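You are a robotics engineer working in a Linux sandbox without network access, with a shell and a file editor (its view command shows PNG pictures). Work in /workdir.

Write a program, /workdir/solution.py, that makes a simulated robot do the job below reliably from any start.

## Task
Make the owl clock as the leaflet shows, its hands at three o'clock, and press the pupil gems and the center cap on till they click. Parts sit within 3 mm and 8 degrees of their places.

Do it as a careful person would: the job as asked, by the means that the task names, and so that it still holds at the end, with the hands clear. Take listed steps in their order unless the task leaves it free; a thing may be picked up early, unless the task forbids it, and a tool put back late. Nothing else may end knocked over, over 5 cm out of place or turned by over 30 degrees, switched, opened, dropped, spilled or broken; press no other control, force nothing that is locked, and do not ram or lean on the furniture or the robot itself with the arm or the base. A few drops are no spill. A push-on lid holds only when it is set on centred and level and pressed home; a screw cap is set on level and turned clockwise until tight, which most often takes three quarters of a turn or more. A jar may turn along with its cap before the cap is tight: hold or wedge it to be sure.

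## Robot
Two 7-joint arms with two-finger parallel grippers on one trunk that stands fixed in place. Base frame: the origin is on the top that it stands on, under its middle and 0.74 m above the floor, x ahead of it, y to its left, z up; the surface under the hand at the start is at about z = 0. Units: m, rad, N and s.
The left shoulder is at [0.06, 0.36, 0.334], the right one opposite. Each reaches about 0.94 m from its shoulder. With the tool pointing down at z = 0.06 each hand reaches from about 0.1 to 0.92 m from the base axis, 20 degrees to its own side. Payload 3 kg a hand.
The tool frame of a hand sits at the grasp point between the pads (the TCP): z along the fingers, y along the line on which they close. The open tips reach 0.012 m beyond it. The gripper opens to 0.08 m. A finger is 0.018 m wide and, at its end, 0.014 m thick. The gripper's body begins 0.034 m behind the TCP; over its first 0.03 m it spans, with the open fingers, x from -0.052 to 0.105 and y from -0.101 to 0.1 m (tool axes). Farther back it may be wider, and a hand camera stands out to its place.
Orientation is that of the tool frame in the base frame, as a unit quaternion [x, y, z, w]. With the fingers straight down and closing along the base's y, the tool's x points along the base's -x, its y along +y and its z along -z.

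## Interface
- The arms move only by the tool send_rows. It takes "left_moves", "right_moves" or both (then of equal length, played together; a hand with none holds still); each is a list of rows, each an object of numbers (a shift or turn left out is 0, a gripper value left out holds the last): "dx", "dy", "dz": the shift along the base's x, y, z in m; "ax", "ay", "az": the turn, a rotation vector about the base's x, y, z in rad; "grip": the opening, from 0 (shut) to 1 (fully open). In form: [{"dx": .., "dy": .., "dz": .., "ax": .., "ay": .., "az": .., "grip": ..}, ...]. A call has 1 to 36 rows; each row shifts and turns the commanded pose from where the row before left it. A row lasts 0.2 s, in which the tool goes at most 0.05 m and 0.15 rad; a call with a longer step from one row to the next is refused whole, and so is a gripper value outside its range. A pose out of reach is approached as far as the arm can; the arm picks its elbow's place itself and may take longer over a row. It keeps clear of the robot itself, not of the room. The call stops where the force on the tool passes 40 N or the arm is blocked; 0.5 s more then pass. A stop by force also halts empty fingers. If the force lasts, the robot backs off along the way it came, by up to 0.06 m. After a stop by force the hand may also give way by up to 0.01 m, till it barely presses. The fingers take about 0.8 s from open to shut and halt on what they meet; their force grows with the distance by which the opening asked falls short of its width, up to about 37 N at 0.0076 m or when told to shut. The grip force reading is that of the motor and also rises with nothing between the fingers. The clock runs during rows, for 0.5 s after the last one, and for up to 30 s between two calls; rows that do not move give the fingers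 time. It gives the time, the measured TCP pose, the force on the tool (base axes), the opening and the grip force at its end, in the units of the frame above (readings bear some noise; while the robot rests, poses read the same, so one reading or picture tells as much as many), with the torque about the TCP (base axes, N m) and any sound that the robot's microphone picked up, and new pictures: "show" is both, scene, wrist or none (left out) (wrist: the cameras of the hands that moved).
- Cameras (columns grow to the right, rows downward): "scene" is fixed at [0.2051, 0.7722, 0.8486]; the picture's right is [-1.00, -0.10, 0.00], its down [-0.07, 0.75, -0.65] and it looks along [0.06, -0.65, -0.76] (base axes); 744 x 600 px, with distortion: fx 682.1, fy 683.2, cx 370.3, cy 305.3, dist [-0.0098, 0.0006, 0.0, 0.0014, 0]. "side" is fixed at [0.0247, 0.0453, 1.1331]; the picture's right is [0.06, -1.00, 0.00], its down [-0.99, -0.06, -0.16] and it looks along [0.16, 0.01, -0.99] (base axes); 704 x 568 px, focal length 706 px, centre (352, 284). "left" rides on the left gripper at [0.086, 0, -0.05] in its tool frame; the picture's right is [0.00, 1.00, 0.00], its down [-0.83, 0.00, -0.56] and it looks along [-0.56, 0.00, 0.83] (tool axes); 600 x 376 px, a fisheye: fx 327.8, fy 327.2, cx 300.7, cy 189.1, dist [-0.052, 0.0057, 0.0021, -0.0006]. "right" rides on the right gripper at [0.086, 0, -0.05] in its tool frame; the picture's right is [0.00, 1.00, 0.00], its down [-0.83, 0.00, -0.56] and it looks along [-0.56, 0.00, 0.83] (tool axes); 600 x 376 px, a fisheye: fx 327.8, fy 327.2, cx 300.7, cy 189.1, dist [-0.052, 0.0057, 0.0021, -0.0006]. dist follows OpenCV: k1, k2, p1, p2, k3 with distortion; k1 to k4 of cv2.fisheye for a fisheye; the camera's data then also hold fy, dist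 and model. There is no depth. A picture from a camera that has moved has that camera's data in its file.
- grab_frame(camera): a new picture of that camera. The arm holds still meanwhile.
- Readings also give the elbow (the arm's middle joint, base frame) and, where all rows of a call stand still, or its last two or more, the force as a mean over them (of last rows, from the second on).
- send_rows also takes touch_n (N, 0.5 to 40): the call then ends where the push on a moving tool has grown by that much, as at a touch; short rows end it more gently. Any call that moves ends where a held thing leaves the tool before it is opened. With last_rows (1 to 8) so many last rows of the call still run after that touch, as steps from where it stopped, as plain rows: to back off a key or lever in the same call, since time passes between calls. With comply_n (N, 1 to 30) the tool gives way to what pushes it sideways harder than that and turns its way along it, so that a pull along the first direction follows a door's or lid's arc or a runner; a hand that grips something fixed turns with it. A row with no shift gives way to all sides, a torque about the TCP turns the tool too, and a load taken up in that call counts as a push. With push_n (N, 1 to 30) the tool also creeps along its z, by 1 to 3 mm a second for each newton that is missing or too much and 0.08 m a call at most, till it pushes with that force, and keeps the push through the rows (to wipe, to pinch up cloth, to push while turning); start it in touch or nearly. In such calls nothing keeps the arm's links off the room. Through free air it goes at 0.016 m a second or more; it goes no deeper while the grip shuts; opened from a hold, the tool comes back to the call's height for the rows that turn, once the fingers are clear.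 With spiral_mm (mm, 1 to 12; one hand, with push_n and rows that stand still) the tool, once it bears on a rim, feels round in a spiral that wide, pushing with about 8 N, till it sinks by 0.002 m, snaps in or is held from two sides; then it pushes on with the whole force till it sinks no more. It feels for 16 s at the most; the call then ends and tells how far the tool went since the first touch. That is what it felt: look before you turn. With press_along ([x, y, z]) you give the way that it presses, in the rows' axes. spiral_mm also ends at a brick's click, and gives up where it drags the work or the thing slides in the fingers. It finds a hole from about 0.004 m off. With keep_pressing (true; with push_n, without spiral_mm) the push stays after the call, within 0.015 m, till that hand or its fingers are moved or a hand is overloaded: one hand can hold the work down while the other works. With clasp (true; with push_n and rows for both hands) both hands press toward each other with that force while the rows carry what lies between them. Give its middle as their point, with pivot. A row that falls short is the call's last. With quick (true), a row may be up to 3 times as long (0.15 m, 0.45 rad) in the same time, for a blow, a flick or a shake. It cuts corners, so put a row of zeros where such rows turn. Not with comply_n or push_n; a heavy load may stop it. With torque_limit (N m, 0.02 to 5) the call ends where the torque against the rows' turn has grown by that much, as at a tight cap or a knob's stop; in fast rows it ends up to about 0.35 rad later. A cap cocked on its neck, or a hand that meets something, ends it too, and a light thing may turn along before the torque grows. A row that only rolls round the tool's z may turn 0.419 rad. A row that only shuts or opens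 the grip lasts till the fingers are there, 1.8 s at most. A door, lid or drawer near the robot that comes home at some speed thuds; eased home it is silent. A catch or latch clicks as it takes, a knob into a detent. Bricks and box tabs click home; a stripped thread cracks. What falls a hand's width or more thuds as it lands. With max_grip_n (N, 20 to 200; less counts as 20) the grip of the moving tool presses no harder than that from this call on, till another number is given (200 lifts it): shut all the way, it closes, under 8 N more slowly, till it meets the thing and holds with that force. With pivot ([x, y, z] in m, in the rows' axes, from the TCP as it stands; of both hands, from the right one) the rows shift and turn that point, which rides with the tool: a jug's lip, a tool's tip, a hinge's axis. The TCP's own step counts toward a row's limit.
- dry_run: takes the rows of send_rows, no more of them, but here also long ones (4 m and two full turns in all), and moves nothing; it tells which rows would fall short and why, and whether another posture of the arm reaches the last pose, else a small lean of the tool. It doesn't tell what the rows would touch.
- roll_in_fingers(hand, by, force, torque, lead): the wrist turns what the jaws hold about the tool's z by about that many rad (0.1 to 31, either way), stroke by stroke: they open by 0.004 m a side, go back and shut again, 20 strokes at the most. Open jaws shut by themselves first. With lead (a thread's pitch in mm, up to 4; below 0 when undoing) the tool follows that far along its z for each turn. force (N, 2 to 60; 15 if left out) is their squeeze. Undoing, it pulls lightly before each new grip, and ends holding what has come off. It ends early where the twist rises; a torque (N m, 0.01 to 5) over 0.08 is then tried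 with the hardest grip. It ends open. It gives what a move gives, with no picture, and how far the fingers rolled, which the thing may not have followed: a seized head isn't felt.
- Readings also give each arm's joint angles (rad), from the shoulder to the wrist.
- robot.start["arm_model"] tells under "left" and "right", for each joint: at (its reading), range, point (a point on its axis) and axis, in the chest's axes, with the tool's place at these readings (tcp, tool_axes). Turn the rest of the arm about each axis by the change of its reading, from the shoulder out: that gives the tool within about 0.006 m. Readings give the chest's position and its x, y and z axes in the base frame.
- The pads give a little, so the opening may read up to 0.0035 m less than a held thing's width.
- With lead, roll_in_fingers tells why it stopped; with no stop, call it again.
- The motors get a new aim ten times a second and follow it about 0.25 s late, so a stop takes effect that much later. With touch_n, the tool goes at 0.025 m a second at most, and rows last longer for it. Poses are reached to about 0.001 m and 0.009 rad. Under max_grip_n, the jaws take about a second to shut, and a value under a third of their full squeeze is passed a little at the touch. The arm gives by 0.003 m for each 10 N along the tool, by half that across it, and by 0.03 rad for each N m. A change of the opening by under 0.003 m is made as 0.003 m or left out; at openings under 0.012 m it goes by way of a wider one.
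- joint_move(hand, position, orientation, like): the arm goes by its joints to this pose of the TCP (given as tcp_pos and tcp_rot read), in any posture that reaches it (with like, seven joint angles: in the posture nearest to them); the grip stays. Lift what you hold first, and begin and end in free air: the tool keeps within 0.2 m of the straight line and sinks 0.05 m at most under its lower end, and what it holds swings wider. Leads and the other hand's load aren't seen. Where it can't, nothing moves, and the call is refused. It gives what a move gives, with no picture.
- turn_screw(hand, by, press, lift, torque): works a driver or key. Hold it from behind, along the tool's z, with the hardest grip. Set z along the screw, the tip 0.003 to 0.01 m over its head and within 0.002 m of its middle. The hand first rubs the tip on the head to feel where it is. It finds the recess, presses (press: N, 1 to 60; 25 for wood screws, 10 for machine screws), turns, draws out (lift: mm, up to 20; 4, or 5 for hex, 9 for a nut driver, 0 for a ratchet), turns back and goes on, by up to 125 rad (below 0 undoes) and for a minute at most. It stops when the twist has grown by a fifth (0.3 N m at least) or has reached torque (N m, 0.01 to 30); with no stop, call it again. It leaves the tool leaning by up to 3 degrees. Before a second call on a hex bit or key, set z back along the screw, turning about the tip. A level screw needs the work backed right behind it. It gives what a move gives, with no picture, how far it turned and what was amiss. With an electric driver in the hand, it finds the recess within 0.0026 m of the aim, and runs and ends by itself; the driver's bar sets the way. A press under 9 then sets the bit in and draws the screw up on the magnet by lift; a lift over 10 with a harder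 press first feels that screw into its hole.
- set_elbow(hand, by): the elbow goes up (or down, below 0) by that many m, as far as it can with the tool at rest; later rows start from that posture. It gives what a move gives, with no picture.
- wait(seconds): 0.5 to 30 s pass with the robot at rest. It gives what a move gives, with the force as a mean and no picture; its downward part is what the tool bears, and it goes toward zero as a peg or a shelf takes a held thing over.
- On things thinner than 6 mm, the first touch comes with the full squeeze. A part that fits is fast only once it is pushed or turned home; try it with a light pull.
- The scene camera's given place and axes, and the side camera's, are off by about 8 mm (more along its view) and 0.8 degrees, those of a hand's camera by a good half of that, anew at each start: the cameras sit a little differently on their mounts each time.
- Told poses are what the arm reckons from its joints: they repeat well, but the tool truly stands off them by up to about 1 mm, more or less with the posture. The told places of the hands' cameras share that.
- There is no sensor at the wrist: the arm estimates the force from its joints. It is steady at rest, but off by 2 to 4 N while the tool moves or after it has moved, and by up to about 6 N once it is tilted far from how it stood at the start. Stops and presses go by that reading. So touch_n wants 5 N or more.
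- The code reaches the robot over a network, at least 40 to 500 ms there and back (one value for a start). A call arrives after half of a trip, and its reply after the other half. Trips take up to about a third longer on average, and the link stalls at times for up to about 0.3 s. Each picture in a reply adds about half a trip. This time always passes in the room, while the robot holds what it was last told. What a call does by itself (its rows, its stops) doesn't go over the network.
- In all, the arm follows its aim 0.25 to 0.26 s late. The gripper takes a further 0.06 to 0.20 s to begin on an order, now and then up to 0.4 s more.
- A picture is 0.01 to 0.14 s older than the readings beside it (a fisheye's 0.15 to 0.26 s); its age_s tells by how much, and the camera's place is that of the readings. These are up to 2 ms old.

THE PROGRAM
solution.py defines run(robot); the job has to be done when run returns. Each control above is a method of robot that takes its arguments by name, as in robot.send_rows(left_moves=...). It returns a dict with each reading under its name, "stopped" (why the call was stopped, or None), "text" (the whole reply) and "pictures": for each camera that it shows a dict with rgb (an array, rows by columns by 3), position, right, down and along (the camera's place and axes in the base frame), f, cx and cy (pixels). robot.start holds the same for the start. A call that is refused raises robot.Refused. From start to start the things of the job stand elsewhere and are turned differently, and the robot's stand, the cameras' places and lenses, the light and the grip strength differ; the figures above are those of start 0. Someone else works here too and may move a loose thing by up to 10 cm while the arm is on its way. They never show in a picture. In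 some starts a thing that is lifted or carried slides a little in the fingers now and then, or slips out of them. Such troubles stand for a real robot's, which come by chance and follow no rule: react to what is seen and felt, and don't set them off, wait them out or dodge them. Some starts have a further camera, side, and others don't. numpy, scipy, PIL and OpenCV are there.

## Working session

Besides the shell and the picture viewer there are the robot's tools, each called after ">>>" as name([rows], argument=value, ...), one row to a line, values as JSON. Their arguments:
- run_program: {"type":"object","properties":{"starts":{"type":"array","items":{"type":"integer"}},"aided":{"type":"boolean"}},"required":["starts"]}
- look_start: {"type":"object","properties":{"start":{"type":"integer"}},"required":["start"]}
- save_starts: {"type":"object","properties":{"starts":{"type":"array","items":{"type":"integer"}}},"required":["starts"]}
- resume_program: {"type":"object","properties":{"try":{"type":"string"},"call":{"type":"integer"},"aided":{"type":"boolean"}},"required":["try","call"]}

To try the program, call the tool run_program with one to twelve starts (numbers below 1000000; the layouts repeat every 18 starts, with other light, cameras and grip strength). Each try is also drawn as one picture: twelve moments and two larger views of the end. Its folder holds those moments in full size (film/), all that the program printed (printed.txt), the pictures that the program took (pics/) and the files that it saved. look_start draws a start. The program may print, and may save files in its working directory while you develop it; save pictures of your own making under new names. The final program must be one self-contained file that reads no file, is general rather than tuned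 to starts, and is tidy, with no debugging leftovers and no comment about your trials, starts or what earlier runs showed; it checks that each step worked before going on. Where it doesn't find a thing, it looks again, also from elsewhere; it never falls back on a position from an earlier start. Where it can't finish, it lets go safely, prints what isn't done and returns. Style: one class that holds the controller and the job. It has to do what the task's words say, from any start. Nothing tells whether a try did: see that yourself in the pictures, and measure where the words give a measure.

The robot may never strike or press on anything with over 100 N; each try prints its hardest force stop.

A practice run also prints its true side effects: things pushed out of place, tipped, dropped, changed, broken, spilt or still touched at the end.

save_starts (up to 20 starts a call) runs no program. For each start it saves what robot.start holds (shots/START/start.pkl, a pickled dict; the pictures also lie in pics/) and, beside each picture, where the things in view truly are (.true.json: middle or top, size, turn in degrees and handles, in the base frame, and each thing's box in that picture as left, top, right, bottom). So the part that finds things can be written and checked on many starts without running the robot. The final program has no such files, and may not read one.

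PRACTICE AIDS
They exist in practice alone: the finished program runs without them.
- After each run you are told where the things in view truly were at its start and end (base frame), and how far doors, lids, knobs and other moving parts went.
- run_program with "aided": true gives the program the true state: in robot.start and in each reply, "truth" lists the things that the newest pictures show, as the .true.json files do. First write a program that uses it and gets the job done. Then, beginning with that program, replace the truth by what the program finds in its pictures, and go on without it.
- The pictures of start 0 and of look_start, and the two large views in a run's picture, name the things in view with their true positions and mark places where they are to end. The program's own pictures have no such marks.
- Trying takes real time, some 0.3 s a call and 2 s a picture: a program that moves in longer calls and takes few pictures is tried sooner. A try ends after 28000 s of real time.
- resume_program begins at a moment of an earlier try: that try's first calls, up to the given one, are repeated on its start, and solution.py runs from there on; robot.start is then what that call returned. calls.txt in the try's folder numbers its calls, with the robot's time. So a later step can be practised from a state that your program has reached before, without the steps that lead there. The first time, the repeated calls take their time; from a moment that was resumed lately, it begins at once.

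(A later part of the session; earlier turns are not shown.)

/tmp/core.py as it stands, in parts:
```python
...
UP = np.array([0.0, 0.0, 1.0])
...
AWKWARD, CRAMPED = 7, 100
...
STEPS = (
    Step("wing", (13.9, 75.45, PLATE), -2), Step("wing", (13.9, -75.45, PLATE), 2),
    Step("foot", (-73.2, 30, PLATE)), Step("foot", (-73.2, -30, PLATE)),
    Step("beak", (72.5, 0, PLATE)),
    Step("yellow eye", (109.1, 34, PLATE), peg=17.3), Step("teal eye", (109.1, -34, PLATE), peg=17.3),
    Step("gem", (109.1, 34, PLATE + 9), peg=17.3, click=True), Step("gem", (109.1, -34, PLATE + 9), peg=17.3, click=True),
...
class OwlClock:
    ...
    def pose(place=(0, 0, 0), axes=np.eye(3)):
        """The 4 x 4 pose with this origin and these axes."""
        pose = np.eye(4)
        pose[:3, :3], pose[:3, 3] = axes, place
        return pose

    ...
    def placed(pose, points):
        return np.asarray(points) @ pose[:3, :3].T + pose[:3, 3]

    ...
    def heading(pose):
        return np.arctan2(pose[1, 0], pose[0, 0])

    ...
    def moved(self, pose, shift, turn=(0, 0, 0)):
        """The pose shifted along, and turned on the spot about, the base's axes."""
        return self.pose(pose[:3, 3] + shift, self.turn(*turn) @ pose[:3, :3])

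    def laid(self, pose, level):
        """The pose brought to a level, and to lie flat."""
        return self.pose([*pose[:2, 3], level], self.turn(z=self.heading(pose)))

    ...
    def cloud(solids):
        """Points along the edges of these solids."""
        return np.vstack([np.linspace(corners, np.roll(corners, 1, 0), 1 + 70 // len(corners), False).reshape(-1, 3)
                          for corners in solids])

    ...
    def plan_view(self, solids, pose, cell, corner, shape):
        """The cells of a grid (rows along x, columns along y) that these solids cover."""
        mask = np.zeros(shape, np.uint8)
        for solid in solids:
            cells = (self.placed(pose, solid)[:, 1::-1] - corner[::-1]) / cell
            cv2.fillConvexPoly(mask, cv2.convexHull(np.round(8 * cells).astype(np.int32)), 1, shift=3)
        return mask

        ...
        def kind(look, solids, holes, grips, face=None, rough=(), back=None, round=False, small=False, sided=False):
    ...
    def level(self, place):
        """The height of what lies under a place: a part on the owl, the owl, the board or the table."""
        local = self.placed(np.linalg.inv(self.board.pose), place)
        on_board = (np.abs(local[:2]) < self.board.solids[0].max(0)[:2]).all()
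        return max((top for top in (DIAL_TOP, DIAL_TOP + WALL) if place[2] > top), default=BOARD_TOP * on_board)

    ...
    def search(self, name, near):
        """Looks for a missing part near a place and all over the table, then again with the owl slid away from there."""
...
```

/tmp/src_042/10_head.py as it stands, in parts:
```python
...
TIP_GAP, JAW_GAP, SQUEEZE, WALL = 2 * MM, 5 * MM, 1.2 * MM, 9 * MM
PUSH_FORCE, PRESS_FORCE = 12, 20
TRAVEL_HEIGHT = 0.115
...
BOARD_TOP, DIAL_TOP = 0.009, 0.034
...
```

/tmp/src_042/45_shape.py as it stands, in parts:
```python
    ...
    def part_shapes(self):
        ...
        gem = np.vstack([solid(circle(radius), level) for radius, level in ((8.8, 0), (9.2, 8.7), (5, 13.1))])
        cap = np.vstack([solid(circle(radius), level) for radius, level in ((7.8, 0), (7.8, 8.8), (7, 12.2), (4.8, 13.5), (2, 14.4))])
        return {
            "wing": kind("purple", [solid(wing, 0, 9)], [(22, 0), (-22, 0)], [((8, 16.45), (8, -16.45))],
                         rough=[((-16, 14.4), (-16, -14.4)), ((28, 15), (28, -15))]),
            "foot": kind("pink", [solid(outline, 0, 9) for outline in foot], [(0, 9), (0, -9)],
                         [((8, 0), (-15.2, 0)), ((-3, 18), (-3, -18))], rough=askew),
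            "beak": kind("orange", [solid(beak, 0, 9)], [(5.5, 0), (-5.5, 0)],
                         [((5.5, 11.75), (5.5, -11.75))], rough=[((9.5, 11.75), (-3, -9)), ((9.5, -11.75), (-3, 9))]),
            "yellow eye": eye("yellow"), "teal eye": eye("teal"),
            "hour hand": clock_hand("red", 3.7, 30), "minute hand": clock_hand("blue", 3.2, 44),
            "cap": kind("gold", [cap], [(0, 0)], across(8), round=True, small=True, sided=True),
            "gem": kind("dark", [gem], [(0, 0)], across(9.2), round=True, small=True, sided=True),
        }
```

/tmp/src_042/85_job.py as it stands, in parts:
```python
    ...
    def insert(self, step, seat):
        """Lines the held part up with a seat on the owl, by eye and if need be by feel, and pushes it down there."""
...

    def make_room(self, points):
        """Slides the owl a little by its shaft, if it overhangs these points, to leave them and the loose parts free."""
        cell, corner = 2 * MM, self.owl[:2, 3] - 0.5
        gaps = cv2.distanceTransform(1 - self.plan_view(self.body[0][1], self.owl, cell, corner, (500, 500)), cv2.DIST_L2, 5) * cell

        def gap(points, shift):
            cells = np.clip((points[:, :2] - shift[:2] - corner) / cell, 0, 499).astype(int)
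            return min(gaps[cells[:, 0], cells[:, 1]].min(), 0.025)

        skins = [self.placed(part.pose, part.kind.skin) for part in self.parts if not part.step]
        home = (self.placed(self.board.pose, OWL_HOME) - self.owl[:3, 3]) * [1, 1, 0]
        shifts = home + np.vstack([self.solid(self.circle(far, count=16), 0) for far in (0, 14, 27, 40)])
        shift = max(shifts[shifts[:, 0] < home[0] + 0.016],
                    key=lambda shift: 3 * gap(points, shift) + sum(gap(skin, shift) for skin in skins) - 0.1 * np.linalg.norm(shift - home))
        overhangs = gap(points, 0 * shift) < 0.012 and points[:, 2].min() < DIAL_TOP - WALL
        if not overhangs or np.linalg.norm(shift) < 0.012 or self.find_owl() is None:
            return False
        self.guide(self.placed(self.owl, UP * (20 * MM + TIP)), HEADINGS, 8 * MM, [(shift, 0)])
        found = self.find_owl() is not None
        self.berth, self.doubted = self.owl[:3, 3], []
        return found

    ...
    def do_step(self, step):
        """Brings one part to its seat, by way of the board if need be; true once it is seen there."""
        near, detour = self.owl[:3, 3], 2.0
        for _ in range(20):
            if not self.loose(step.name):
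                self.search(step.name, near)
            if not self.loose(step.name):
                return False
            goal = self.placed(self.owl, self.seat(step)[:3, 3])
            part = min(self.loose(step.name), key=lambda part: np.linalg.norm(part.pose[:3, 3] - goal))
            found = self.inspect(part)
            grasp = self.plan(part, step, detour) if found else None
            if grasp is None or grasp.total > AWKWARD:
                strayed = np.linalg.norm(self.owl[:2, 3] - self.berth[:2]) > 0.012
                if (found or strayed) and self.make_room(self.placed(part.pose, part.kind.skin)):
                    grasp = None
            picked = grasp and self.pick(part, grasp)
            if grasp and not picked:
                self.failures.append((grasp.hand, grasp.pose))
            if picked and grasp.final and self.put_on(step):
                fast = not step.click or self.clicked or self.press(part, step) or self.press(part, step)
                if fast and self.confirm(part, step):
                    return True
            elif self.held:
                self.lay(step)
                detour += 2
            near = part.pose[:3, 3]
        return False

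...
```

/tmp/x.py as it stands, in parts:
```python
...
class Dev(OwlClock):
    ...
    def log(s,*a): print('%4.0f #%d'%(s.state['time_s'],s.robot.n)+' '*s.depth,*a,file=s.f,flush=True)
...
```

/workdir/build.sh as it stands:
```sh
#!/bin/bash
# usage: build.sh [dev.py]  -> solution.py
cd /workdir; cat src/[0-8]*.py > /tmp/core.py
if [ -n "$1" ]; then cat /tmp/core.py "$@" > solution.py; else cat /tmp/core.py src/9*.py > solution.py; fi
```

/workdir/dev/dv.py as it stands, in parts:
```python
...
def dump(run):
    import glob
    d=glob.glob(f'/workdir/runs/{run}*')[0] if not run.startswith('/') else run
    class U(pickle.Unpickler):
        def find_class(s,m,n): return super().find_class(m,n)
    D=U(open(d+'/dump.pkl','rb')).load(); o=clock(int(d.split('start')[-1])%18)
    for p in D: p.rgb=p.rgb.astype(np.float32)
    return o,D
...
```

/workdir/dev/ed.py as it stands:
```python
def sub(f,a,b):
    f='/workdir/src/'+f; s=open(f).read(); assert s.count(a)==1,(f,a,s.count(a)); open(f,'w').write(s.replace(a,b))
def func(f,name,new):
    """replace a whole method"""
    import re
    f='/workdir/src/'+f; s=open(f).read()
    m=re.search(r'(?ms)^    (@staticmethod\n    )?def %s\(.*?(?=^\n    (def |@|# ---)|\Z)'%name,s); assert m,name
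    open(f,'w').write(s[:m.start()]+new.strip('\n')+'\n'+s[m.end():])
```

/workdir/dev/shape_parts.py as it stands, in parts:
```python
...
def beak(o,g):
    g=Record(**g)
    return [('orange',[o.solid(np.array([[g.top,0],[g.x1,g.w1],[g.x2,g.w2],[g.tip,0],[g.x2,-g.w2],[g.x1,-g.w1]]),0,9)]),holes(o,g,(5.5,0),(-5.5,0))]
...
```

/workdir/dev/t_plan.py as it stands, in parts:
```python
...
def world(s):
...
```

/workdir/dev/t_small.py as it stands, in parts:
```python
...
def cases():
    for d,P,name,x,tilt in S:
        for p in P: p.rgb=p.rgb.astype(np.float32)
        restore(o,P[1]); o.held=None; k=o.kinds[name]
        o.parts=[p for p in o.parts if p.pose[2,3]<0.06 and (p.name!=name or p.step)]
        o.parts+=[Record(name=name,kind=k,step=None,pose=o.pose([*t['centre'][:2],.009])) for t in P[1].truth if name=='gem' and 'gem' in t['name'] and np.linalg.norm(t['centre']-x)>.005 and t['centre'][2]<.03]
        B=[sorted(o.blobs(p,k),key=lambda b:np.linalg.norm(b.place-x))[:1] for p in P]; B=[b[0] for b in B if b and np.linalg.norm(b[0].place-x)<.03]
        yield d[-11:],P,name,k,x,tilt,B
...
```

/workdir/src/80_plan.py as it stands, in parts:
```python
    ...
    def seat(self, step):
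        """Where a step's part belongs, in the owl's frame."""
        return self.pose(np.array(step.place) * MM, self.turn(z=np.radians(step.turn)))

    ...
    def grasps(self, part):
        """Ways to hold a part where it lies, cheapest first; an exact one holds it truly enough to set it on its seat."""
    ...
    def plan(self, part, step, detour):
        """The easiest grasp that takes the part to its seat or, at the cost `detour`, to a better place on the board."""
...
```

```bash
cd /workdir; cat dev/t_plan.py; sed -n 40,70p dev/dv.py; cat dev/resume.py; cat lib.py | head -40
```

```text
from shape_parts import *
import time
NM={'wing':'owl wing','foot':'owl foot','beak':'owl beak','yellow eye':'yellow eye disc','teal eye':'teal eye disc','gem':'pupil gem','hour hand':'hour hand','minute hand':'minute hand','cap':'center cap'}
MN={v:k for k,v in NM.items()}
def world(s):
    o=clock(s); T=truth(s); b=np.array([t for t in T if 'body' in t['name']][0]['centre']); lf=[t for t in T if 'leaflet' in t['name']][0]['centre']
    o.owl=o.pose([b[0]-0.035,b[1],0.034]); o.board=Record(solids=[o.solid(o.box(-160,160,-330,330),0)],pose=o.pose([*b[:2],0.009])); o.wall=b[1]-0.71; o.leaflet=lf[1]+np.array([-.22,.22])
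    for t in T:
        if t['name'] not in MN: continue
        k=o.kinds[MN[t['name']]]; X=tpose(o,t); X[2,3]=0.009*(t["centre"][2]>0.01)
        if t['tilt']>1:
            c=np.array(t['centre']); v=np.vstack(k.solids); m=(v.min(0)+v.max(0))/2; a=np.radians(t['tilt']); Z=o.turn(z=np.radians(t['yaw']+90))
            if t['tilt']>80: R=o.turn(z=np.radians(t['yaw']+180))@o.turn(y=0.15)@o.turn(x=-a if s==1 else a)
            else: R=(o.turn(y=-a) if c[0]<0.17 else o.turn(x=-a*np.sign(c[1]-b[1])))@Z
            X=o.pose(c-R@m,R); X[2,3]-=o.placed(X,v)[:,2].min()
        o.parts.append(Record(name=MN[t['name']],kind=k,pose=X,flat=t['tilt']<=1,step=None))
    return o
if __name__=='__main__':
  for s in map(int,sys.argv[1:]):
    o=world(s); out=''; t0=time.time()
    for step in STEPS:
        goal=o.owl@o.seat(step); part=min([p for p in o.parts if p.name==step[0] and not p.step],key=lambda p:np.linalg.norm(p.pose[:3,3]-goal[:3,3]))
        out+=' '+step[0][:4]+':'
        for n in range(3):
            p=o.plan(part,step,2+2*n)
            if p is None: out+='NONE(%d)'%len(o.grasps(part)); break
            o.active=p.hand; out+=p.hand[0]+('' if p.final else 's')+('%.1f'%p.total if p.total>1 else '')
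            if p.final: break
            X=o.ways(p.hand,o.layings(part,p,step,o.clearings(part)))[0].pose@p.hold
            if o.lean(X)<0.9: part.pose=o.pose([*X[:2,3],0.009],o.turn(z=o.heading(X))); part.flat=True; out+='>'
            else: part.pose=X; out+='(side)>'
        part.pose=goal; part.step=step
    print(s,'%.0fs'%(time.time()-t0),out,flush=True)
    D=U(open(d+'/dump.pkl','rb')).load(); o=clock(int(d.split('start')[-1])%18)
    for p in D: p.rgb=p.rgb.astype(np.float32)
    return o,D
def restore(o,p):
    st=p.state; o.owl=st['owl']; o.mount=dict(st['mount']); o.gains=dict(st['gains']); o.leaflet=st['leaflet']; o.wall=st['wall']; o.board=st['board']
    o.parts=[Record(kind=o.kinds.get(x['name']),**{'face_down':False,**x}) for x in st['parts']]; o.held=o.parts[st['held'][0]] if st['held'] else None
    o.parts=[x for x in o.parts if x.kind]
    for x in o.parts: x.step=x.step and Step(*x.step)
def crop(o,p,x,k=4,size=300,gam=0.6):
    c=o.project(p,np.array(x)); M=np.array([[k,0,size/2-k*c[0]],[0,k,size/2-k*c[1]]])
    return cv2.warpAffine((255*(p.rgb/255)**gam).astype(np.uint8),M,(size,size),flags=cv2.INTER_CUBIC)
"""usage: resume.py RUN PICTURE [extra.py ...] -> solution.py that goes on from the state known at that picture (needs shots/START)"""
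import sys,pickle,base64,os
sys.path.insert(0,'/workdir/dev')
from dv import *
run,k=sys.argv[1],int(sys.argv[2]); o,D=dump(run); n=int(run.split('start')[-1])
st=pickle.load(open(f'/workdir/shots/{n}/start.pkl','rb')); st={a:st[a] for a in('arm_model','chest position')}
blob=base64.b64encode(pickle.dumps((st,D[k].state))).decode()
extra=''.join(open(f).read() for f in sys.argv[3:])
open('/tmp/x.py','w').write(open('/workdir/dev/log.py').read()+f'''
import base64
def resumed(robot,cls=None):
    st,S=pickle.loads(base64.b64decode("{blob}"))
    robot.start.update(st); o=(cls or Dev)(robot)
    o.owl=S['owl']; o.mount=S['mount']; o.gains=S['gains']; o.leaflet=S['leaflet']; o.wall=S['wall']; o.board=S['board']; o.berth=o.owl[:3,3]
    o.parts=[Record(kind=o.kinds[x['name']],**{{'face_down':False,**x}}) for x in S['parts']]; o.held=o.parts[S['held'][0]] if S['held'] else None
    for x in o.parts: x.step=x.step and STEPS[STEPS.index(Step(*x.step))]
    o.active=min(HANDS,key=lambda h:-np.abs(o.joints(h)-o.rest_posture(h)).max())
    return o
COUNT=12
def work(d):
    for step in [s for s in STEPS if all(p.step is not s for p in d.parts)][:COUNT]:
        if not d.do_step(step): break
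        d.set_time()
def run(robot):
    d=resumed(robot)
    try: work(d)
    except Exception: traceback.print_exc(); d.log(traceback.format_exc())
    finally: pickle.dump(d.dump,open('dump.pkl','wb'))
'''+extra)
os.system('cd /workdir; ./build.sh /tmp/x.py')
import numpy as np, cv2, json, pickle
def project(cam,P):
    P=np.asarray(P,float)
    d=P-np.asarray(cam['position'])
    x=d@np.asarray(cam['right']);y=d@np.asarray(cam['down']);z=d@np.asarray(cam['along'])
    k=cam.get('dist')
    if cam.get('model')=='fisheye':
        r=np.hypot(x,y)+1e-12; t=np.arctan2(r,z); t2=t*t
        td=t*(1+t2*(k[0]+t2*(k[1]+t2*(k[2]+t2*k[3]))))
        a=x/r*td;b=y/r*td
    else:
        a=x/z;b=y/z
        if k is not None:
            r2=a*a+b*b; g=1+k[0]*r2+k[1]*r2*r2+k[4]*r2**3
            a,b=a*g+2*k[2]*a*b+k[3]*(r2+2*a*a), b*g+k[2]*(r2+2*b*b)+2*k[3]*a*b
    return np.stack([cam['f']*a+cam['cx'],cam.get('fy',cam['f'])*b+cam['cy']],-1)
def warp(cam,o,u,v,w,h,interp=cv2.INTER_CUBIC):
    i,j=np.meshgrid(np.arange(w),np.arange(h))
    P=np.asarray(o)+i[...,None]*np.asarray(u)+j[...,None]*np.asarray(v)
    m=project(cam,P).astype(np.float32)
    return cv2.remap(cam['rgb'],m[...,0],m[...,1],interp)
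def start(s): return pickle.load(open(f'/workdir/shots/{s}/start.pkl','rb'))
def truth(s):
    th={}
    for c in ['scene','side','left','right']:
        try: t=json.load(open(f'/workdir/shots/{s}/pics/000_{c}.true.json'))
        except: continue
        for x in t['things']: th[(x['name'],tuple(x['centre']))]=x
    return list(th.values())
def save(n,im): cv2.imwrite(n,np.ascontiguousarray(im[...,::-1]) if im.ndim==3 else im)
from scipy.spatial.transform import Rotation as Rot
def corrected(cam,x):
    M=np.array([cam['right'],cam['down'],cam['along']],float).T
    u,_,vt=np.linalg.svd(M);M=u@vt
    c=dict(cam); c['position']=np.asarray(cam['position'])+M@x[:3]
    M=M@Rot.from_rotvec(x[3:6]).as_matrix()
    c['right'],c['down'],c['along']=M.T
    return c
def rz(a): return Rot.from_rotvec([0,0,a]).as_matrix()
```

```bash
cd /workdir; cat > /tmp/mv.py <<'EOF'
import re,glob,numpy as np
for f in sorted(glob.glob('runs/0[1-4]*_start*/log.txt')):
    run=f.split('/')[1]
    if run[:3] not in ('014','015','021','026','034','043','044'): continue
    L=open(f).read().split('\n'); last=None; owl=None
    for l in L:
        m=re.search(r'(PICK|INSPECT) ([a-z ]+)\[\s*(\S+)\s+(\S+)\s+(\S+)\s*\] h(\S+) l(\S+).*-> (True|False)',l)
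        if not m: continue
        p=np.array([float(m[3]),float(m[4])])
        if m[1]=='PICK': last=(m[2],p,float(m[6])) if m[8]=='False' else None
        elif m[8]=='True' and last:
            if last[0]==m[2] and np.linalg.norm(p-last[1])>20: print(run,m[2],last[1],p,'d%.0f'%np.linalg.norm(p-last[1]),'turn %.0f'%((float(m[6])-last[2]+180)%360-180))
            last=None
EOF
python3 /tmp/mv.py
```

```text
014_start20 foot [160.3  97.4] [165.2 208.5] d111 turn 126
014_start22 teal eye [375.3 120. ] [423.1  96.4] d53 turn 47
014_start32 teal eye [439.2 226.2] [409.8 317.5] d96 turn 108
015_start53 wing [ 387.7 -216.2] [ 295.  -200.4] d94 turn -2
021_start103 hour hand [159.9 -72.8] [125.7   8.4] d88 turn 36
021_start104 teal eye [440.3 226.8] [413.3 275.7] d56 turn 72
021_start105 foot [ 44.  222.3] [ 28.1 252.5] d34 turn 89
021_start107 foot [ 77.5 185.4] [  5.8 176.4] d72 turn -3
026_start117 gem [302.6 304.2] [237.2 373. ] d95 turn -112
034_start119 foot [ 75.9 164.8] [96.9 83.9] d84 turn 26
034_start123 foot [ 43.6 221.7] [ 23.8 256.7] d40 turn 109
034_start123 foot [ 24.2 255.8] [256.8 346.4] d250 turn 88
034_start132 wing [ 418. -347.] [ 435.1 -315.6] d36 turn -3
034_start134 wing [310.9 236.7] [250.1 216.1] d64 turn -1
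043_start135 yellow eye [394.2 -73.4] [449.8 -89.9] d58 turn 35
043_start137 foot [258.5 183.4] [339.8 231. ] d94 turn 11
043_start137 yellow eye [ 398.8 -194.7] [ 427.5 -162.7] d43 turn 15
043_start141 foot [ 44.  221.2] [257.5 345.6] d247 turn -163
043_start141 teal eye [373.1 218.5] [423.  202.9] d52 turn -45
043_start142 wing [ 420.6 -325.1] [ 326.1 -319.7] d95 turn -1
044_start145 beak [ 319.8 -169.5] [ 374.9 -117.9] d75 turn -7
044_start148 foot [ 164.  -127.2] [  94.3 -153.4] d74 turn -4
044_start150 foot [246.3 309.4] [305.9 351.2] d73 turn -26
044_start156 foot [110.2  73.5] [ 89.  162.7] d92 turn 2
```

```bash
cd /workdir; cat > dev/t_moved.py <<'EOF'
"""Monte Carlo: the part of each step is moved by 5-10 cm; prints the cases without a plan. usage: t_moved.py seed tries layouts..."""
from t_plan import *
seed,N=int(sys.argv[1]),int(sys.argv[2]); cases=[]; total=0
def gap(a,b): return np.linalg.norm(a[:,None,:2]-b[None,:,:2],axis=2).min()
for s in map(int,sys.argv[3:]):
    rng=np.random.default_rng(seed*100+s); o=world(s)
    for p in o.parts: p.face_down=False
    plate=o.placed(o.owl,o.cloud(o.body[0][1])); cell=0.002; corner=o.owl[:2,3]-0.7; mask=o.plan_view(o.body[0][1],o.owl,cell,corner,(700,700))
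    for i,step in enumerate(STEPS):
        goal=o.owl@o.seat(step); part=min([p for p in o.parts if p.name==step[0] and not p.step],key=lambda p:np.linalg.norm(p.pose[:3,3]-goal[:3,3]))
        home=part.pose; n=0
        for _ in range(200):
            if n==N: break
            a=rng.uniform(0,7); X=o.moved(o.laid(home,0),rng.uniform(.05,.1)*np.array([np.cos(a),np.sin(a),0]),UP*rng.uniform(-.2,.2)); sk=o.placed(X,part.kind.skin)
            lv={o.level(q*[1,1,0]) for q in sk[::7]}
            if len(lv)>1 or sk[:,0].max()>0.49 or mask[tuple(((sk[:,:2]-corner)/cell).astype(int).T)].any(): continue
            X[2,3]=lv.pop()
            if min(np.linalg.norm(sk[:,:2]-[0.06,y],axis=1).min() for y in(.36,-.36))<0.12 or np.linalg.norm(sk[:,:2],axis=1).min()<0.07: continue
            g=sorted([(gap(sk,plate),'owl')]+[(gap(sk,o.placed(p.pose,p.kind.skin)),p.name) for p in o.parts if p is not part])
            if g[0][0]<0.008 or any(np.linalg.norm(o.placed(p.pose,p.kind.middle)[:2]-o.placed(X,part.kind.middle)[:2])<0.025 for p in o.parts if p is not part): continue
            n+=1; total+=1; part.pose=X; part.flat=True; p=o.plan(part,step,2)
            if p is None or p.total>AWKWARD:
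                print(s,step[0],(X[:3,3]*1e3).round(),'h%.0f'%np.degrees(o.heading(X)),'NONE' if p is None else '%.1f'%p.total,'grasps',len(o.grasps(part)),['%s %.0f'%(b,a*1e3) for a,b in g[:2]],flush=True); cases.append((s,i,X))
        part.pose=goal; part.step=step
print('total',total); pickle.dump(cases,open('/tmp/cases_%d_%s.pkl'%(seed,sys.argv[3]),'wb'))
EOF
cd dev; export OMP_NUM_THREADS=1 OPENBLAS_NUM_THREADS=1; (time python3 t_moved.py 0 4 0 1 2 3 4 5 6 7 8 > /tmp/m0.txt 2>&1 &) ; sleep 3; time python3 t_moved.py 0 4 9 10 11 12 13 14 15 16 17 > /tmp/m1.txt 2>&1; sleep 20; cat /tmp/m0.txt /tmp/m1.txt
```

```text
0 foot [85. 32.  0.] h-174 8.3 grasps 461 ['owl 98', 'hour hand 112']
7 beak [ 331. -130.    9.] h-168 NONE grasps 0 ['wing 8', 'owl 10']
total 432
9 wing [451. -95.   9.] h88 NONE grasps 0 ['yellow eye 15', 'owl 54']
12 foot [145. 231.   0.] h-25 7.1 grasps 94 ['owl 42', 'wing 89']
13 foot [105. -46.   0.] h-86 7.1 grasps 415 ['hour hand 26', 'owl 80']
14 minute hand [108.  11.   0.] h155 8.5 grasps 334 ['owl 84', 'foot 89']
total 432
real	7m46.099s
user	7m37.207s
sys	0m2.806s

real	7m47.510s
user	7m40.376s
sys	0m2.418s
```

```bash
cd /workdir; cat > /tmp/e.py <<'EOF'
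import sys; sys.path.insert(0,'dev')
from ed import *
sub('85_job.py','''    def make_room(self, points):
        """Slides the owl a little by its shaft, if it overhangs these points, to leave them and the loose parts free."""''',
'''    def make_room(self, points, needed=0.012):
        """Slides the owl a little by its shaft, if these points lack the needed room, to leave them and the loose parts free."""''')
sub('85_job.py','return min(gaps[cells[:, 0], cells[:, 1]].min(), 0.025)','return min(gaps[cells[:, 0], cells[:, 1]].min(), FINGER_ROOM)')
sub('85_job.py','''        overhangs = gap(points, 0 * shift) < 0.012 and points[:, 2].min() < DIAL_TOP - WALL
        if not overhangs or''','''        in_the_way = gap(points, 0 * shift) < needed and points[:, 2].min() < DIAL_TOP - WALL
        if not in_the_way or''')
sub('85_job.py','self.make_room(self.placed(part.pose, part.kind.skin)):','self.make_room(self.placed(part.pose, part.kind.skin), 0.012 if grasp else FINGER_ROOM):')
sub('10_head.py','PUSH_FORCE, PRESS_FORCE','FINGER_ROOM = 0.03\nPUSH_FORCE, PRESS_FORCE')
EOF
python3 /tmp/e.py; echo 'COUNT=1' > /tmp/c1.py; grep -n "#260" runs/044_start145/log.txt | head -3; sed -n 258,262p runs/044_start145/calls.txt
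```

```text
194: 373 #260   fit pick orange [59, 60] s0.43 n133 [-0.1  0.   0.4] [ 0.  -0.  -0.1]
195: 373 #260  PICK beak[ 319.8 -169.5    8.6] h20 l0 -> False
258 371.5 s send_rows
259 372.7 s wait
260 372.9 s grab_frame
261 375.0 s send_rows
262 376.3 s joint_move
```

>>> save_starts(starts=[145])

```text
shots/145: start.pkl, pics/000_scene.true.json, pics/000_right.true.json, pics/000_left.true.json, pics/000_side.true.json
```

```bash
cd /workdir; python3 dev/resume.py 044_start145 60 /tmp/c1.py; tail -3 solution.py
```

```text
    except Exception: traceback.print_exc(); d.log(traceback.format_exc())
    finally: pickle.dump(d.dump,open('dump.pkl','wb'))
COUNT=1
```

>>> resume_program(try="044_start145", call=260)

```text
start 145: the program ran to its end; ended at 451 s after 60 calls; force stops 0; side effects: none; picture: runs/046_start145/film.png
truly, at the start (base frame, m): owl clock body middle [0.325, -0.02, 0.036], turned -90.0 degrees; owl wing middle [0.297, 0.234, 0.014], turned 104.0 degrees; yellow eye disc middle [0.4, -0.195, 0.014], turned -90.0 degrees; owl foot middle [0.127, 0.018, 0.005], turned 95.0 degrees; owl wing middle [0.379, -0.282, 0.014], turned -105.0 degrees; teal eye disc middle [0.4, 0.155, 0.014], turned -90.0 degrees; owl foot middle [0.188, 0.272, 0.014], turned -166.0 degrees; owl beak middle [0.319, -0.17, 0.014], turned -70.0 degrees; hour hand middle [0.153, -0.195, 0.006], turned 85.0 degrees; minute hand middle [0.254, -0.289, 0.014], turned -172.0 degrees; pupil gem middle [0.31, 0.125, 0.016], turned -90.0 degrees; pupil gem middle [0.273, 0.148, 0.016], turned 120.0 degrees; center cap middle [0.348, -0.212, 0.016], turned -173.0 degrees; owl clock leaflet middle [0.595, -0.02, 0.133], turned -90.0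 degrees; beige project board middle [0.325, -0.02, 0.005], turned -90.0 degrees
truly, at the end (base frame, m): owl clock body middle [0.289, -0.005, 0.036], turned -91.0 degrees; owl wing middle [0.267, 0.072, 0.039], turned -93.0 degrees; yellow eye disc middle [0.4, -0.195, 0.014], turned -90.0 degrees; owl foot middle [0.178, 0.028, 0.039], turned -91.0 degrees; owl wing middle [0.263, -0.08, 0.039], turned -89.0 degrees; teal eye disc middle [0.4, 0.155, 0.014], turned -90.0 degrees; owl foot middle [0.177, -0.032, 0.039], turned -90.0 degrees; owl beak middle [0.326, -0.005, 0.039], turned -91.0 degrees; hour hand middle [0.153, -0.195, 0.006], turned 85.0 degrees; minute hand middle [0.254, -0.289, 0.014], turned -172.0 degrees; pupil gem middle [0.31, 0.125, 0.016], turned -90.0 degrees; pupil gem middle [0.273, 0.148, 0.016], turned 120.0 degrees; center cap middle [0.348, -0.212, 0.016], turned -173.0 degrees; beige project board middle [0.325, -0.02, 0.005], turned -90.0 degrees; owl clock leaflet middle [0.595, -0.02, 0.133], turned -90.0 degrees
```

```bash
cd /workdir; cat > /tmp/e.py <<'EOF'
import sys; sys.path.insert(0,'dev')
from ed import *
sub('45_shape.py','''[((5.5, 11.75), (5.5, -11.75))], rough=[((9.5, 11.75), (-3, -9)), ((9.5, -11.75), (-3, 9))]),''',
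'''[((5.5, 11.75), (5.5, -11.75))],
                         rough=[((9.5, 11.75), (-3, -9)), ((9.5, -11.75), (-3, 9)), (beak[0], beak[3])]),''')
EOF
python3 /tmp/e.py; echo 'COUNT=3' > /tmp/c1.py; python3 dev/resume.py 044_start145 60 /tmp/c1.py
```

```text
(no output)
```

>>> resume_program(try="044_start145", call=260)

```text
start 145: the program ran to its end; ended at 549 s after 149 calls; force stops 0; side effects: none; picture: runs/047_start145/film.png
truly, at the start (base frame, m): owl clock body middle [0.325, -0.02, 0.036], turned -90.0 degrees; owl wing middle [0.297, 0.234, 0.014], turned 104.0 degrees; yellow eye disc middle [0.4, -0.195, 0.014], turned -90.0 degrees; owl foot middle [0.127, 0.018, 0.005], turned 95.0 degrees; owl wing middle [0.379, -0.282, 0.014], turned -105.0 degrees; teal eye disc middle [0.4, 0.155, 0.014], turned -90.0 degrees; owl foot middle [0.188, 0.272, 0.014], turned -166.0 degrees; owl beak middle [0.319, -0.17, 0.014], turned -70.0 degrees; hour hand middle [0.153, -0.195, 0.006], turned 85.0 degrees; minute hand middle [0.254, -0.289, 0.014], turned -172.0 degrees; pupil gem middle [0.31, 0.125, 0.016], turned -90.0 degrees; pupil gem middle [0.273, 0.148, 0.016], turned 120.0 degrees; center cap middle [0.348, -0.212, 0.016], turned -173.0 degrees; owl clock leaflet middle [0.595, -0.02, 0.133], turned -90.0 degrees; beige project board middle [0.325, -0.02, 0.005], turned -90.0 degrees
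truly, at the end (base frame, m): owl clock body middle [0.325, -0.019, 0.036], turned -91.0 degrees; owl wing middle [0.301, 0.058, 0.039], turned -93.0 degrees; yellow eye disc middle [0.4, 0.015, 0.039], turned -38.0 degrees; owl foot middle [0.214, 0.013, 0.039], turned -91.0 degrees; owl wing middle [0.3, -0.094, 0.039], turned -88.0 degrees; teal eye disc middle [0.398, -0.053, 0.039], turned -121.0 degrees; owl foot middle [0.213, -0.048, 0.039], turned -90.0 degrees; owl beak middle [0.361, -0.019, 0.039], turned -90.0 degrees; hour hand middle [0.153, -0.195, 0.006], turned 85.0 degrees; minute hand middle [0.254, -0.289, 0.014], turned -172.0 degrees; pupil gem middle [0.31, 0.125, 0.016], turned -90.0 degrees; pupil gem middle [0.273, 0.148, 0.016], turned 120.0 degrees; center cap middle [0.348, -0.212, 0.016], turned -173.0 degrees; beige project board middle [0.325, -0.02, 0.005], turned -90.0 degrees; owl clock leaflet middle [0.595, -0.02, 0.133], turned -90.0 degrees
```

```bash
cd /workdir; r=$(ls -d runs/047*); sed -e 's/  */ /g' $r/log.txt | cut -c1-170 | grep -v "fit keep\|FELL\|RECOG" | head -50
```

```text
 382 #7 INSPECT beak[ 375. -117.9 8.6] h13 l0 -> True
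 382 #7 PLAN beak[ 375. -117.9 8.6] h13 l0 -> way(left False tot1.0 g1.0 w34 at[ 374. -118. 23.] z[0.0, 0.0, -1.0] yaw-77)
 386 #9 send l True grip z115.3 [-0.6 -0.2 0.3] [0.1 0.3 0.1] F[ 0.7 -0.3 1.9] w44.1
 388 #12 fit pick orange [2] s0.93 n129 [-0.2 -0.2 0.3] [-0. -0. -0.3]
 390 #13 send l True touch=12 z47.5 [ 0.4 -0.4 -0.1] [ 0.1 0.3 -0.2] F[0.6 0.4 2.8] w44.1
 392 #15 fit pick orange [2, 3] s0.96 n265 [-0.1 0.1 0.4] [-0. -0.1 -0.3]
 394 #16 send l True touch=12 z22.4 [-0. 0.4 -0.1] [ 0.1 0.3 -0.2] F[-0.1 -0.1 1.6] w44.1
 395 #18 fit pick orange [2, 3, 4] s0.95 n366 [ 0.2 -0. 0.2] [-0.1 -0.1 -0.1]
 395 #18 fit pick orange [4] s0.94 n103 [ 0.1 -0.1 0. ] [-0. 0.1 0.3]
 397 #19 send l True grip z22.4 [-0.1 0.4 -0.1] [ 0.1 -0.1 0.1] F[ 0.2 -0.1 1.1] w34.4
 398 #21 fit pick orange [5] s0.98 n91 [-0.2 0.3 0. ] [-0.1 -0.1 -0.6]
 398 #21 fit pick orange [5] s0.99 n92 [ 0.8 -0. -0.6] [-0. 0.3 0.1]
 401 #23 PICK beak[ 375. -118. 8.4] h13 l0 -> True
 404 #26 fit follow_hold orange [6] s1.00 n142 [-1.8 0. 0.7] [-0. -0.7 -0. ]
 408 #28 send l True touch=12 z32.8 [ 0.6 -0.1 -0.2] [ 0.2 -0. -0.2] F[0.4 0.3 2.6] w34.4
 409 #29 send l True touch=6 z22.1 [ 0.2 -0.8 1.1] [-0. -0.2 -0.2] F[-1. -0.4 4.3] w34.4
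 411 #31 send l True grip z22.0 [ 0.1 -0. -0.1] [ 0.2 -0. -0.2] F[-0.2 -0.2 1.7] w45.2
 412 #32 LAY beak -> None
 421 #39 INSPECT beak[ 301.3 -162.8 8.9] h-0 l0 -> True
 421 #39 PLAN beak[ 301.3 -162.8 8.9] h-0 l0 -> way(left True tot0.1 g0.0 w24 at[ 307. -163. 23.] z[0.0, 0.0, -1.0] yaw-0)
 424 #41 send l True grip z115.3 [0.1 0.3 0.3] [0. 0.1 0.1] F[0. 0.1 2.8] w33.3
 426 #44 fit pick orange [9] s0.97 n137 [ 0.1 0. -0. ] [ 0. -0. -0.1]
 429 #45 send l True touch=12 z48.1 [ 0.2 0. -0.1] [0. 0.1 0. ] F[0.7 0.7 2.2] w33.3
 430 #47 fit pick orange [9, 10] s0.98 n297 [-0.2 -0. 0.3] [ 0. -0. -0.]
 432 #48 send l True touch=12 z23.1 [-0.2 -0.4 0.2] [0. 0.2 0.1] F[ 0.2 -0.2 2.7] w33.3
 433 #50 fit pick orange [9, 10, 11] s0.96 n458 [-0.2 0. 0.6] [ 0. 0. -0.]
 433 #50 fit pick orange [11] s0.94 n163 [-0. 0.1 0. ] [ 0.1 0.2 -0.2]
 435 #51 send l True grip z23.1 [-0.2 -0.3 0.2] [0. 0.2 0.1] F[ 0.3 -0.1 2.7] w23.6
 436 #53 fit pick orange [12] s0.98 n133 [-0.2 0.5 -0. ] [ 0. -0.4 0.5]
 436 #53 fit pick orange [12] s0.97 n131 [-0.3 0. 0.5] [ 0.1 -0.2 -0. ]
 439 #55 PICK beak[ 301.7 -162.8 8.3] h-0 l0 -> True
 444 #59 fit follow_hold orange [13] s0.94 n128 [ 1.9 0. -1.2] [0.1 0.8 0.2]
 444 #59 fit insert owl [13] s0.93 n434 [-0.2 -0.1 0.1] [-0.1 -0. -0.1]
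 447 #62 fit follow_hold orange [14] s0.93 n125 [ 1.6 -0. -1.3] [-0. 0.1 0.1]
 447 #62 fit insert owl [13, 14] s0.95 n812 [ 0.1 -0.1 0. ] [-0.1 -0. -0. ]
 448 #63 send l True touch=12 z63.5 [-0.1 0.4 -0.6] [ 0. -0.2 0.2] F[0.3 0.6 2.3] w23.6
 449 #64 send l True touch=12 z58.9 [-0.1 -0.1 -0.2] [ 0. -0.2 0.2] F[-0.7 0.7 2.5] w23.6
 451 #65 send l True touch=10 z52.1 [ 0.3 -0.1 0.2] [ 0. -0.2 0.2] F[ 1.5 -0.2 2.1] w23.6
 452 #66 send l True touch=10 z47.9 [ 0.3 -0.3 1. ] [ 0. -0.2 0.2] F[-0.1 -0.8 4.3] w23.6
 452 #66 INSERT beak -> True
 454 #68 send l True grip z47.9 [ 0.3 -0.2 0. ] [ 0. -0.2 0.2] F[ 0. -0.9 2.2] w34.6
 456 #69 PUT_ON beak -> True
 457 #71 fit seated owl [15] s0.97 n391 [-0.3 0.1 -0. ] [-0.1 0. 0. ]
 457 #71 fit seated orange [15] s0.89 n133 [-0.4 -0.1 0.2] [ 0.1 -0.5 0.1]
 457 #71 SEATED beak[363.3 -18.3 33.1] h-0 l0 -> True
 457 #71 DO_STEP beak -> True
 457 #71 SET_TIME -> None
 467 #78 INSPECT yellow eye[ 400.3 -194.4 8.7] h37 l0 -> True
 467 #78 PLAN yellow eye[ 400.3 -194.4 8.7] h37 l0 -> way(left True tot0.1 g0.0 w52 at[ 400. -194. 23.] z[0.0, 0.0, -1.0] yaw-53)
 472 #80 send l True grip z115.0 [-0. 0.1 0. ] [ 0.1 0.2 -0.1] F[ 0.8 -0.4 3. ] w62.5
```

```bash
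cd /workdir; rm -rf /tmp/src_047; cp -r src /tmp/src_047; ./build.sh; for n in 100 120 130 140; do echo $n $(awk -v n=$n 'length>n' solution.py | wc -l); done; wc solution.py; python3 -m pyflakes solution.py; python3 -m black --version; python3 -m yapf --version; python3 -m autopep8 --version; python3 - <<'EOF'
import ast,re,collections
src=open('/workdir/solution.py').read(); t=ast.parse(src)
names=collections.Counter(n.id for n in ast.walk(t) if isinstance(n,ast.Name))
attrs=collections.Counter(n.attr for n in ast.walk(t) if isinstance(n,ast.Attribute) and isinstance(n.ctx,ast.Load))
print('imports',[a.asname or a.name for n in t.body if isinstance(n,(ast.Import,ast.ImportFrom)) for a in n.names if not names[a.asname or a.name]])
print('once',[k for k,v in names.items() if v==1 and k.isupper()])
c=[n for n in t.body if isinstance(n,ast.ClassDef)][0]
print('unused methods',[f.name for f in c.body if isinstance(f,ast.FunctionDef) and not attrs[f.name]])
print('no doc',[f.name for f in c.body if isinstance(f,ast.FunctionDef) and not ast.get_docstring(f)])
print('attrs never read',{n.attr for n in ast.walk(t) if isinstance(n,ast.Attribute) and isinstance(n.ctx,ast.Store) and not attrs[n.attr]},{k.arg for n in ast.walk(t) if isinstance(n,ast.Call) and getattr(n.func,'id','')=='Record' for k in n.keywords if k.arg and not attrs[k.arg]})
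for f in c.body:
    if isinstance(f,ast.FunctionDef):
        st={n.id for n in ast.walk(f) if isinstance(n,ast.Name) and isinstance(n.ctx,ast.Store)}|{a.arg for a in f.args.args}
        ld={n.id for n in ast.walk(f) if isinstance(n,ast.Name) and isinstance(n.ctx,ast.Load)}
        if st-ld-{'_'}: print(f.name,st-ld-{'_'})
print(len([f for f in c.body if isinstance(f,ast.FunctionDef)]),'methods; longest',sorted([(f.end_lineno-f.lineno,f.name) for f in c.body if isinstance(f,ast.FunctionDef)])[-6:])
EOF
```

```text
100 271
120 81
130 32
140 8
 1515 10802 90797 solution.py
imports ['least_squares']
once []
unused methods ['__init__']
no doc ['__init__', 'turn', 'placed', 'heading', 'lean', 'circle', 'box', 'other', 'tool_at', 'tool', 'joints', 'opening', 'glide', 'jaws', 'park', 'picture', 'project', 'sample', 'whereabouts', 'hidden', 'fit_part', 'spot_owl', 'missing', 'loose', 'forget', 'push', 'holding']
attrs never read set() {'lens'}
headroom {'self'}
120 methods; longest [(34, 'grasps'), (34, 'insert'), (34, 'recognise'), (36, 'pick'), (44, 'fit'), (53, 'part_shapes')]
python3.13: No module named pyflakes
python3.13: No module named black
python3.13: No module named yapf
python3.13: No module named autopep8
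```

```bash
cd /workdir; python3 - <<'EOF'
import glob
for f in sorted(glob.glob('src/[0-8]*.py')):
    L=open(f).read().split('\n')
    print(f,[i+1 for i,l in enumerate(L) if len(l)>120])
EOF
cat dev/ed.py
```

```text
src/10_head.py [64]
src/30_class.py []
src/40_geom.py []
src/45_shape.py [40, 41, 53, 58, 59, 65, 66, 98, 99, 102]
src/50_arm.py [35, 38, 39, 74, 94, 95, 98]
src/60_move.py [45]
src/70_see.py [7, 28, 84, 123, 158, 160, 172]
src/75_find.py [103, 136, 145, 169, 202, 207]
src/80_plan.py [20, 21, 24, 38, 42, 47, 51, 57, 58, 60, 68, 70, 72, 79, 86, 88, 94, 107, 114, 121, 136, 142, 146, 148, 154, 158, 162, 166, 173, 175]
src/82_look.py [48, 75, 114, 152, 154]
src/85_job.py [26, 29, 41, 75, 157, 179, 183, 195, 197, 200, 202, 212, 237, 263]
def sub(f,a,b):
    f='/workdir/src/'+f; s=open(f).read(); assert s.count(a)==1,(f,a,s.count(a)); open(f,'w').write(s.replace(a,b))
def func(f,name,new):
    """replace a whole method"""
    import re
    f='/workdir/src/'+f; s=open(f).read()
    m=re.search(r'(?ms)^    (@staticmethod\n    )?def %s\(.*?(?=^\n    (def |@|# ---)|\Z)'%name,s); assert m,name
    open(f,'w').write(s[:m.start()]+new.strip('\n')+'\n'+s[m.end():])
```

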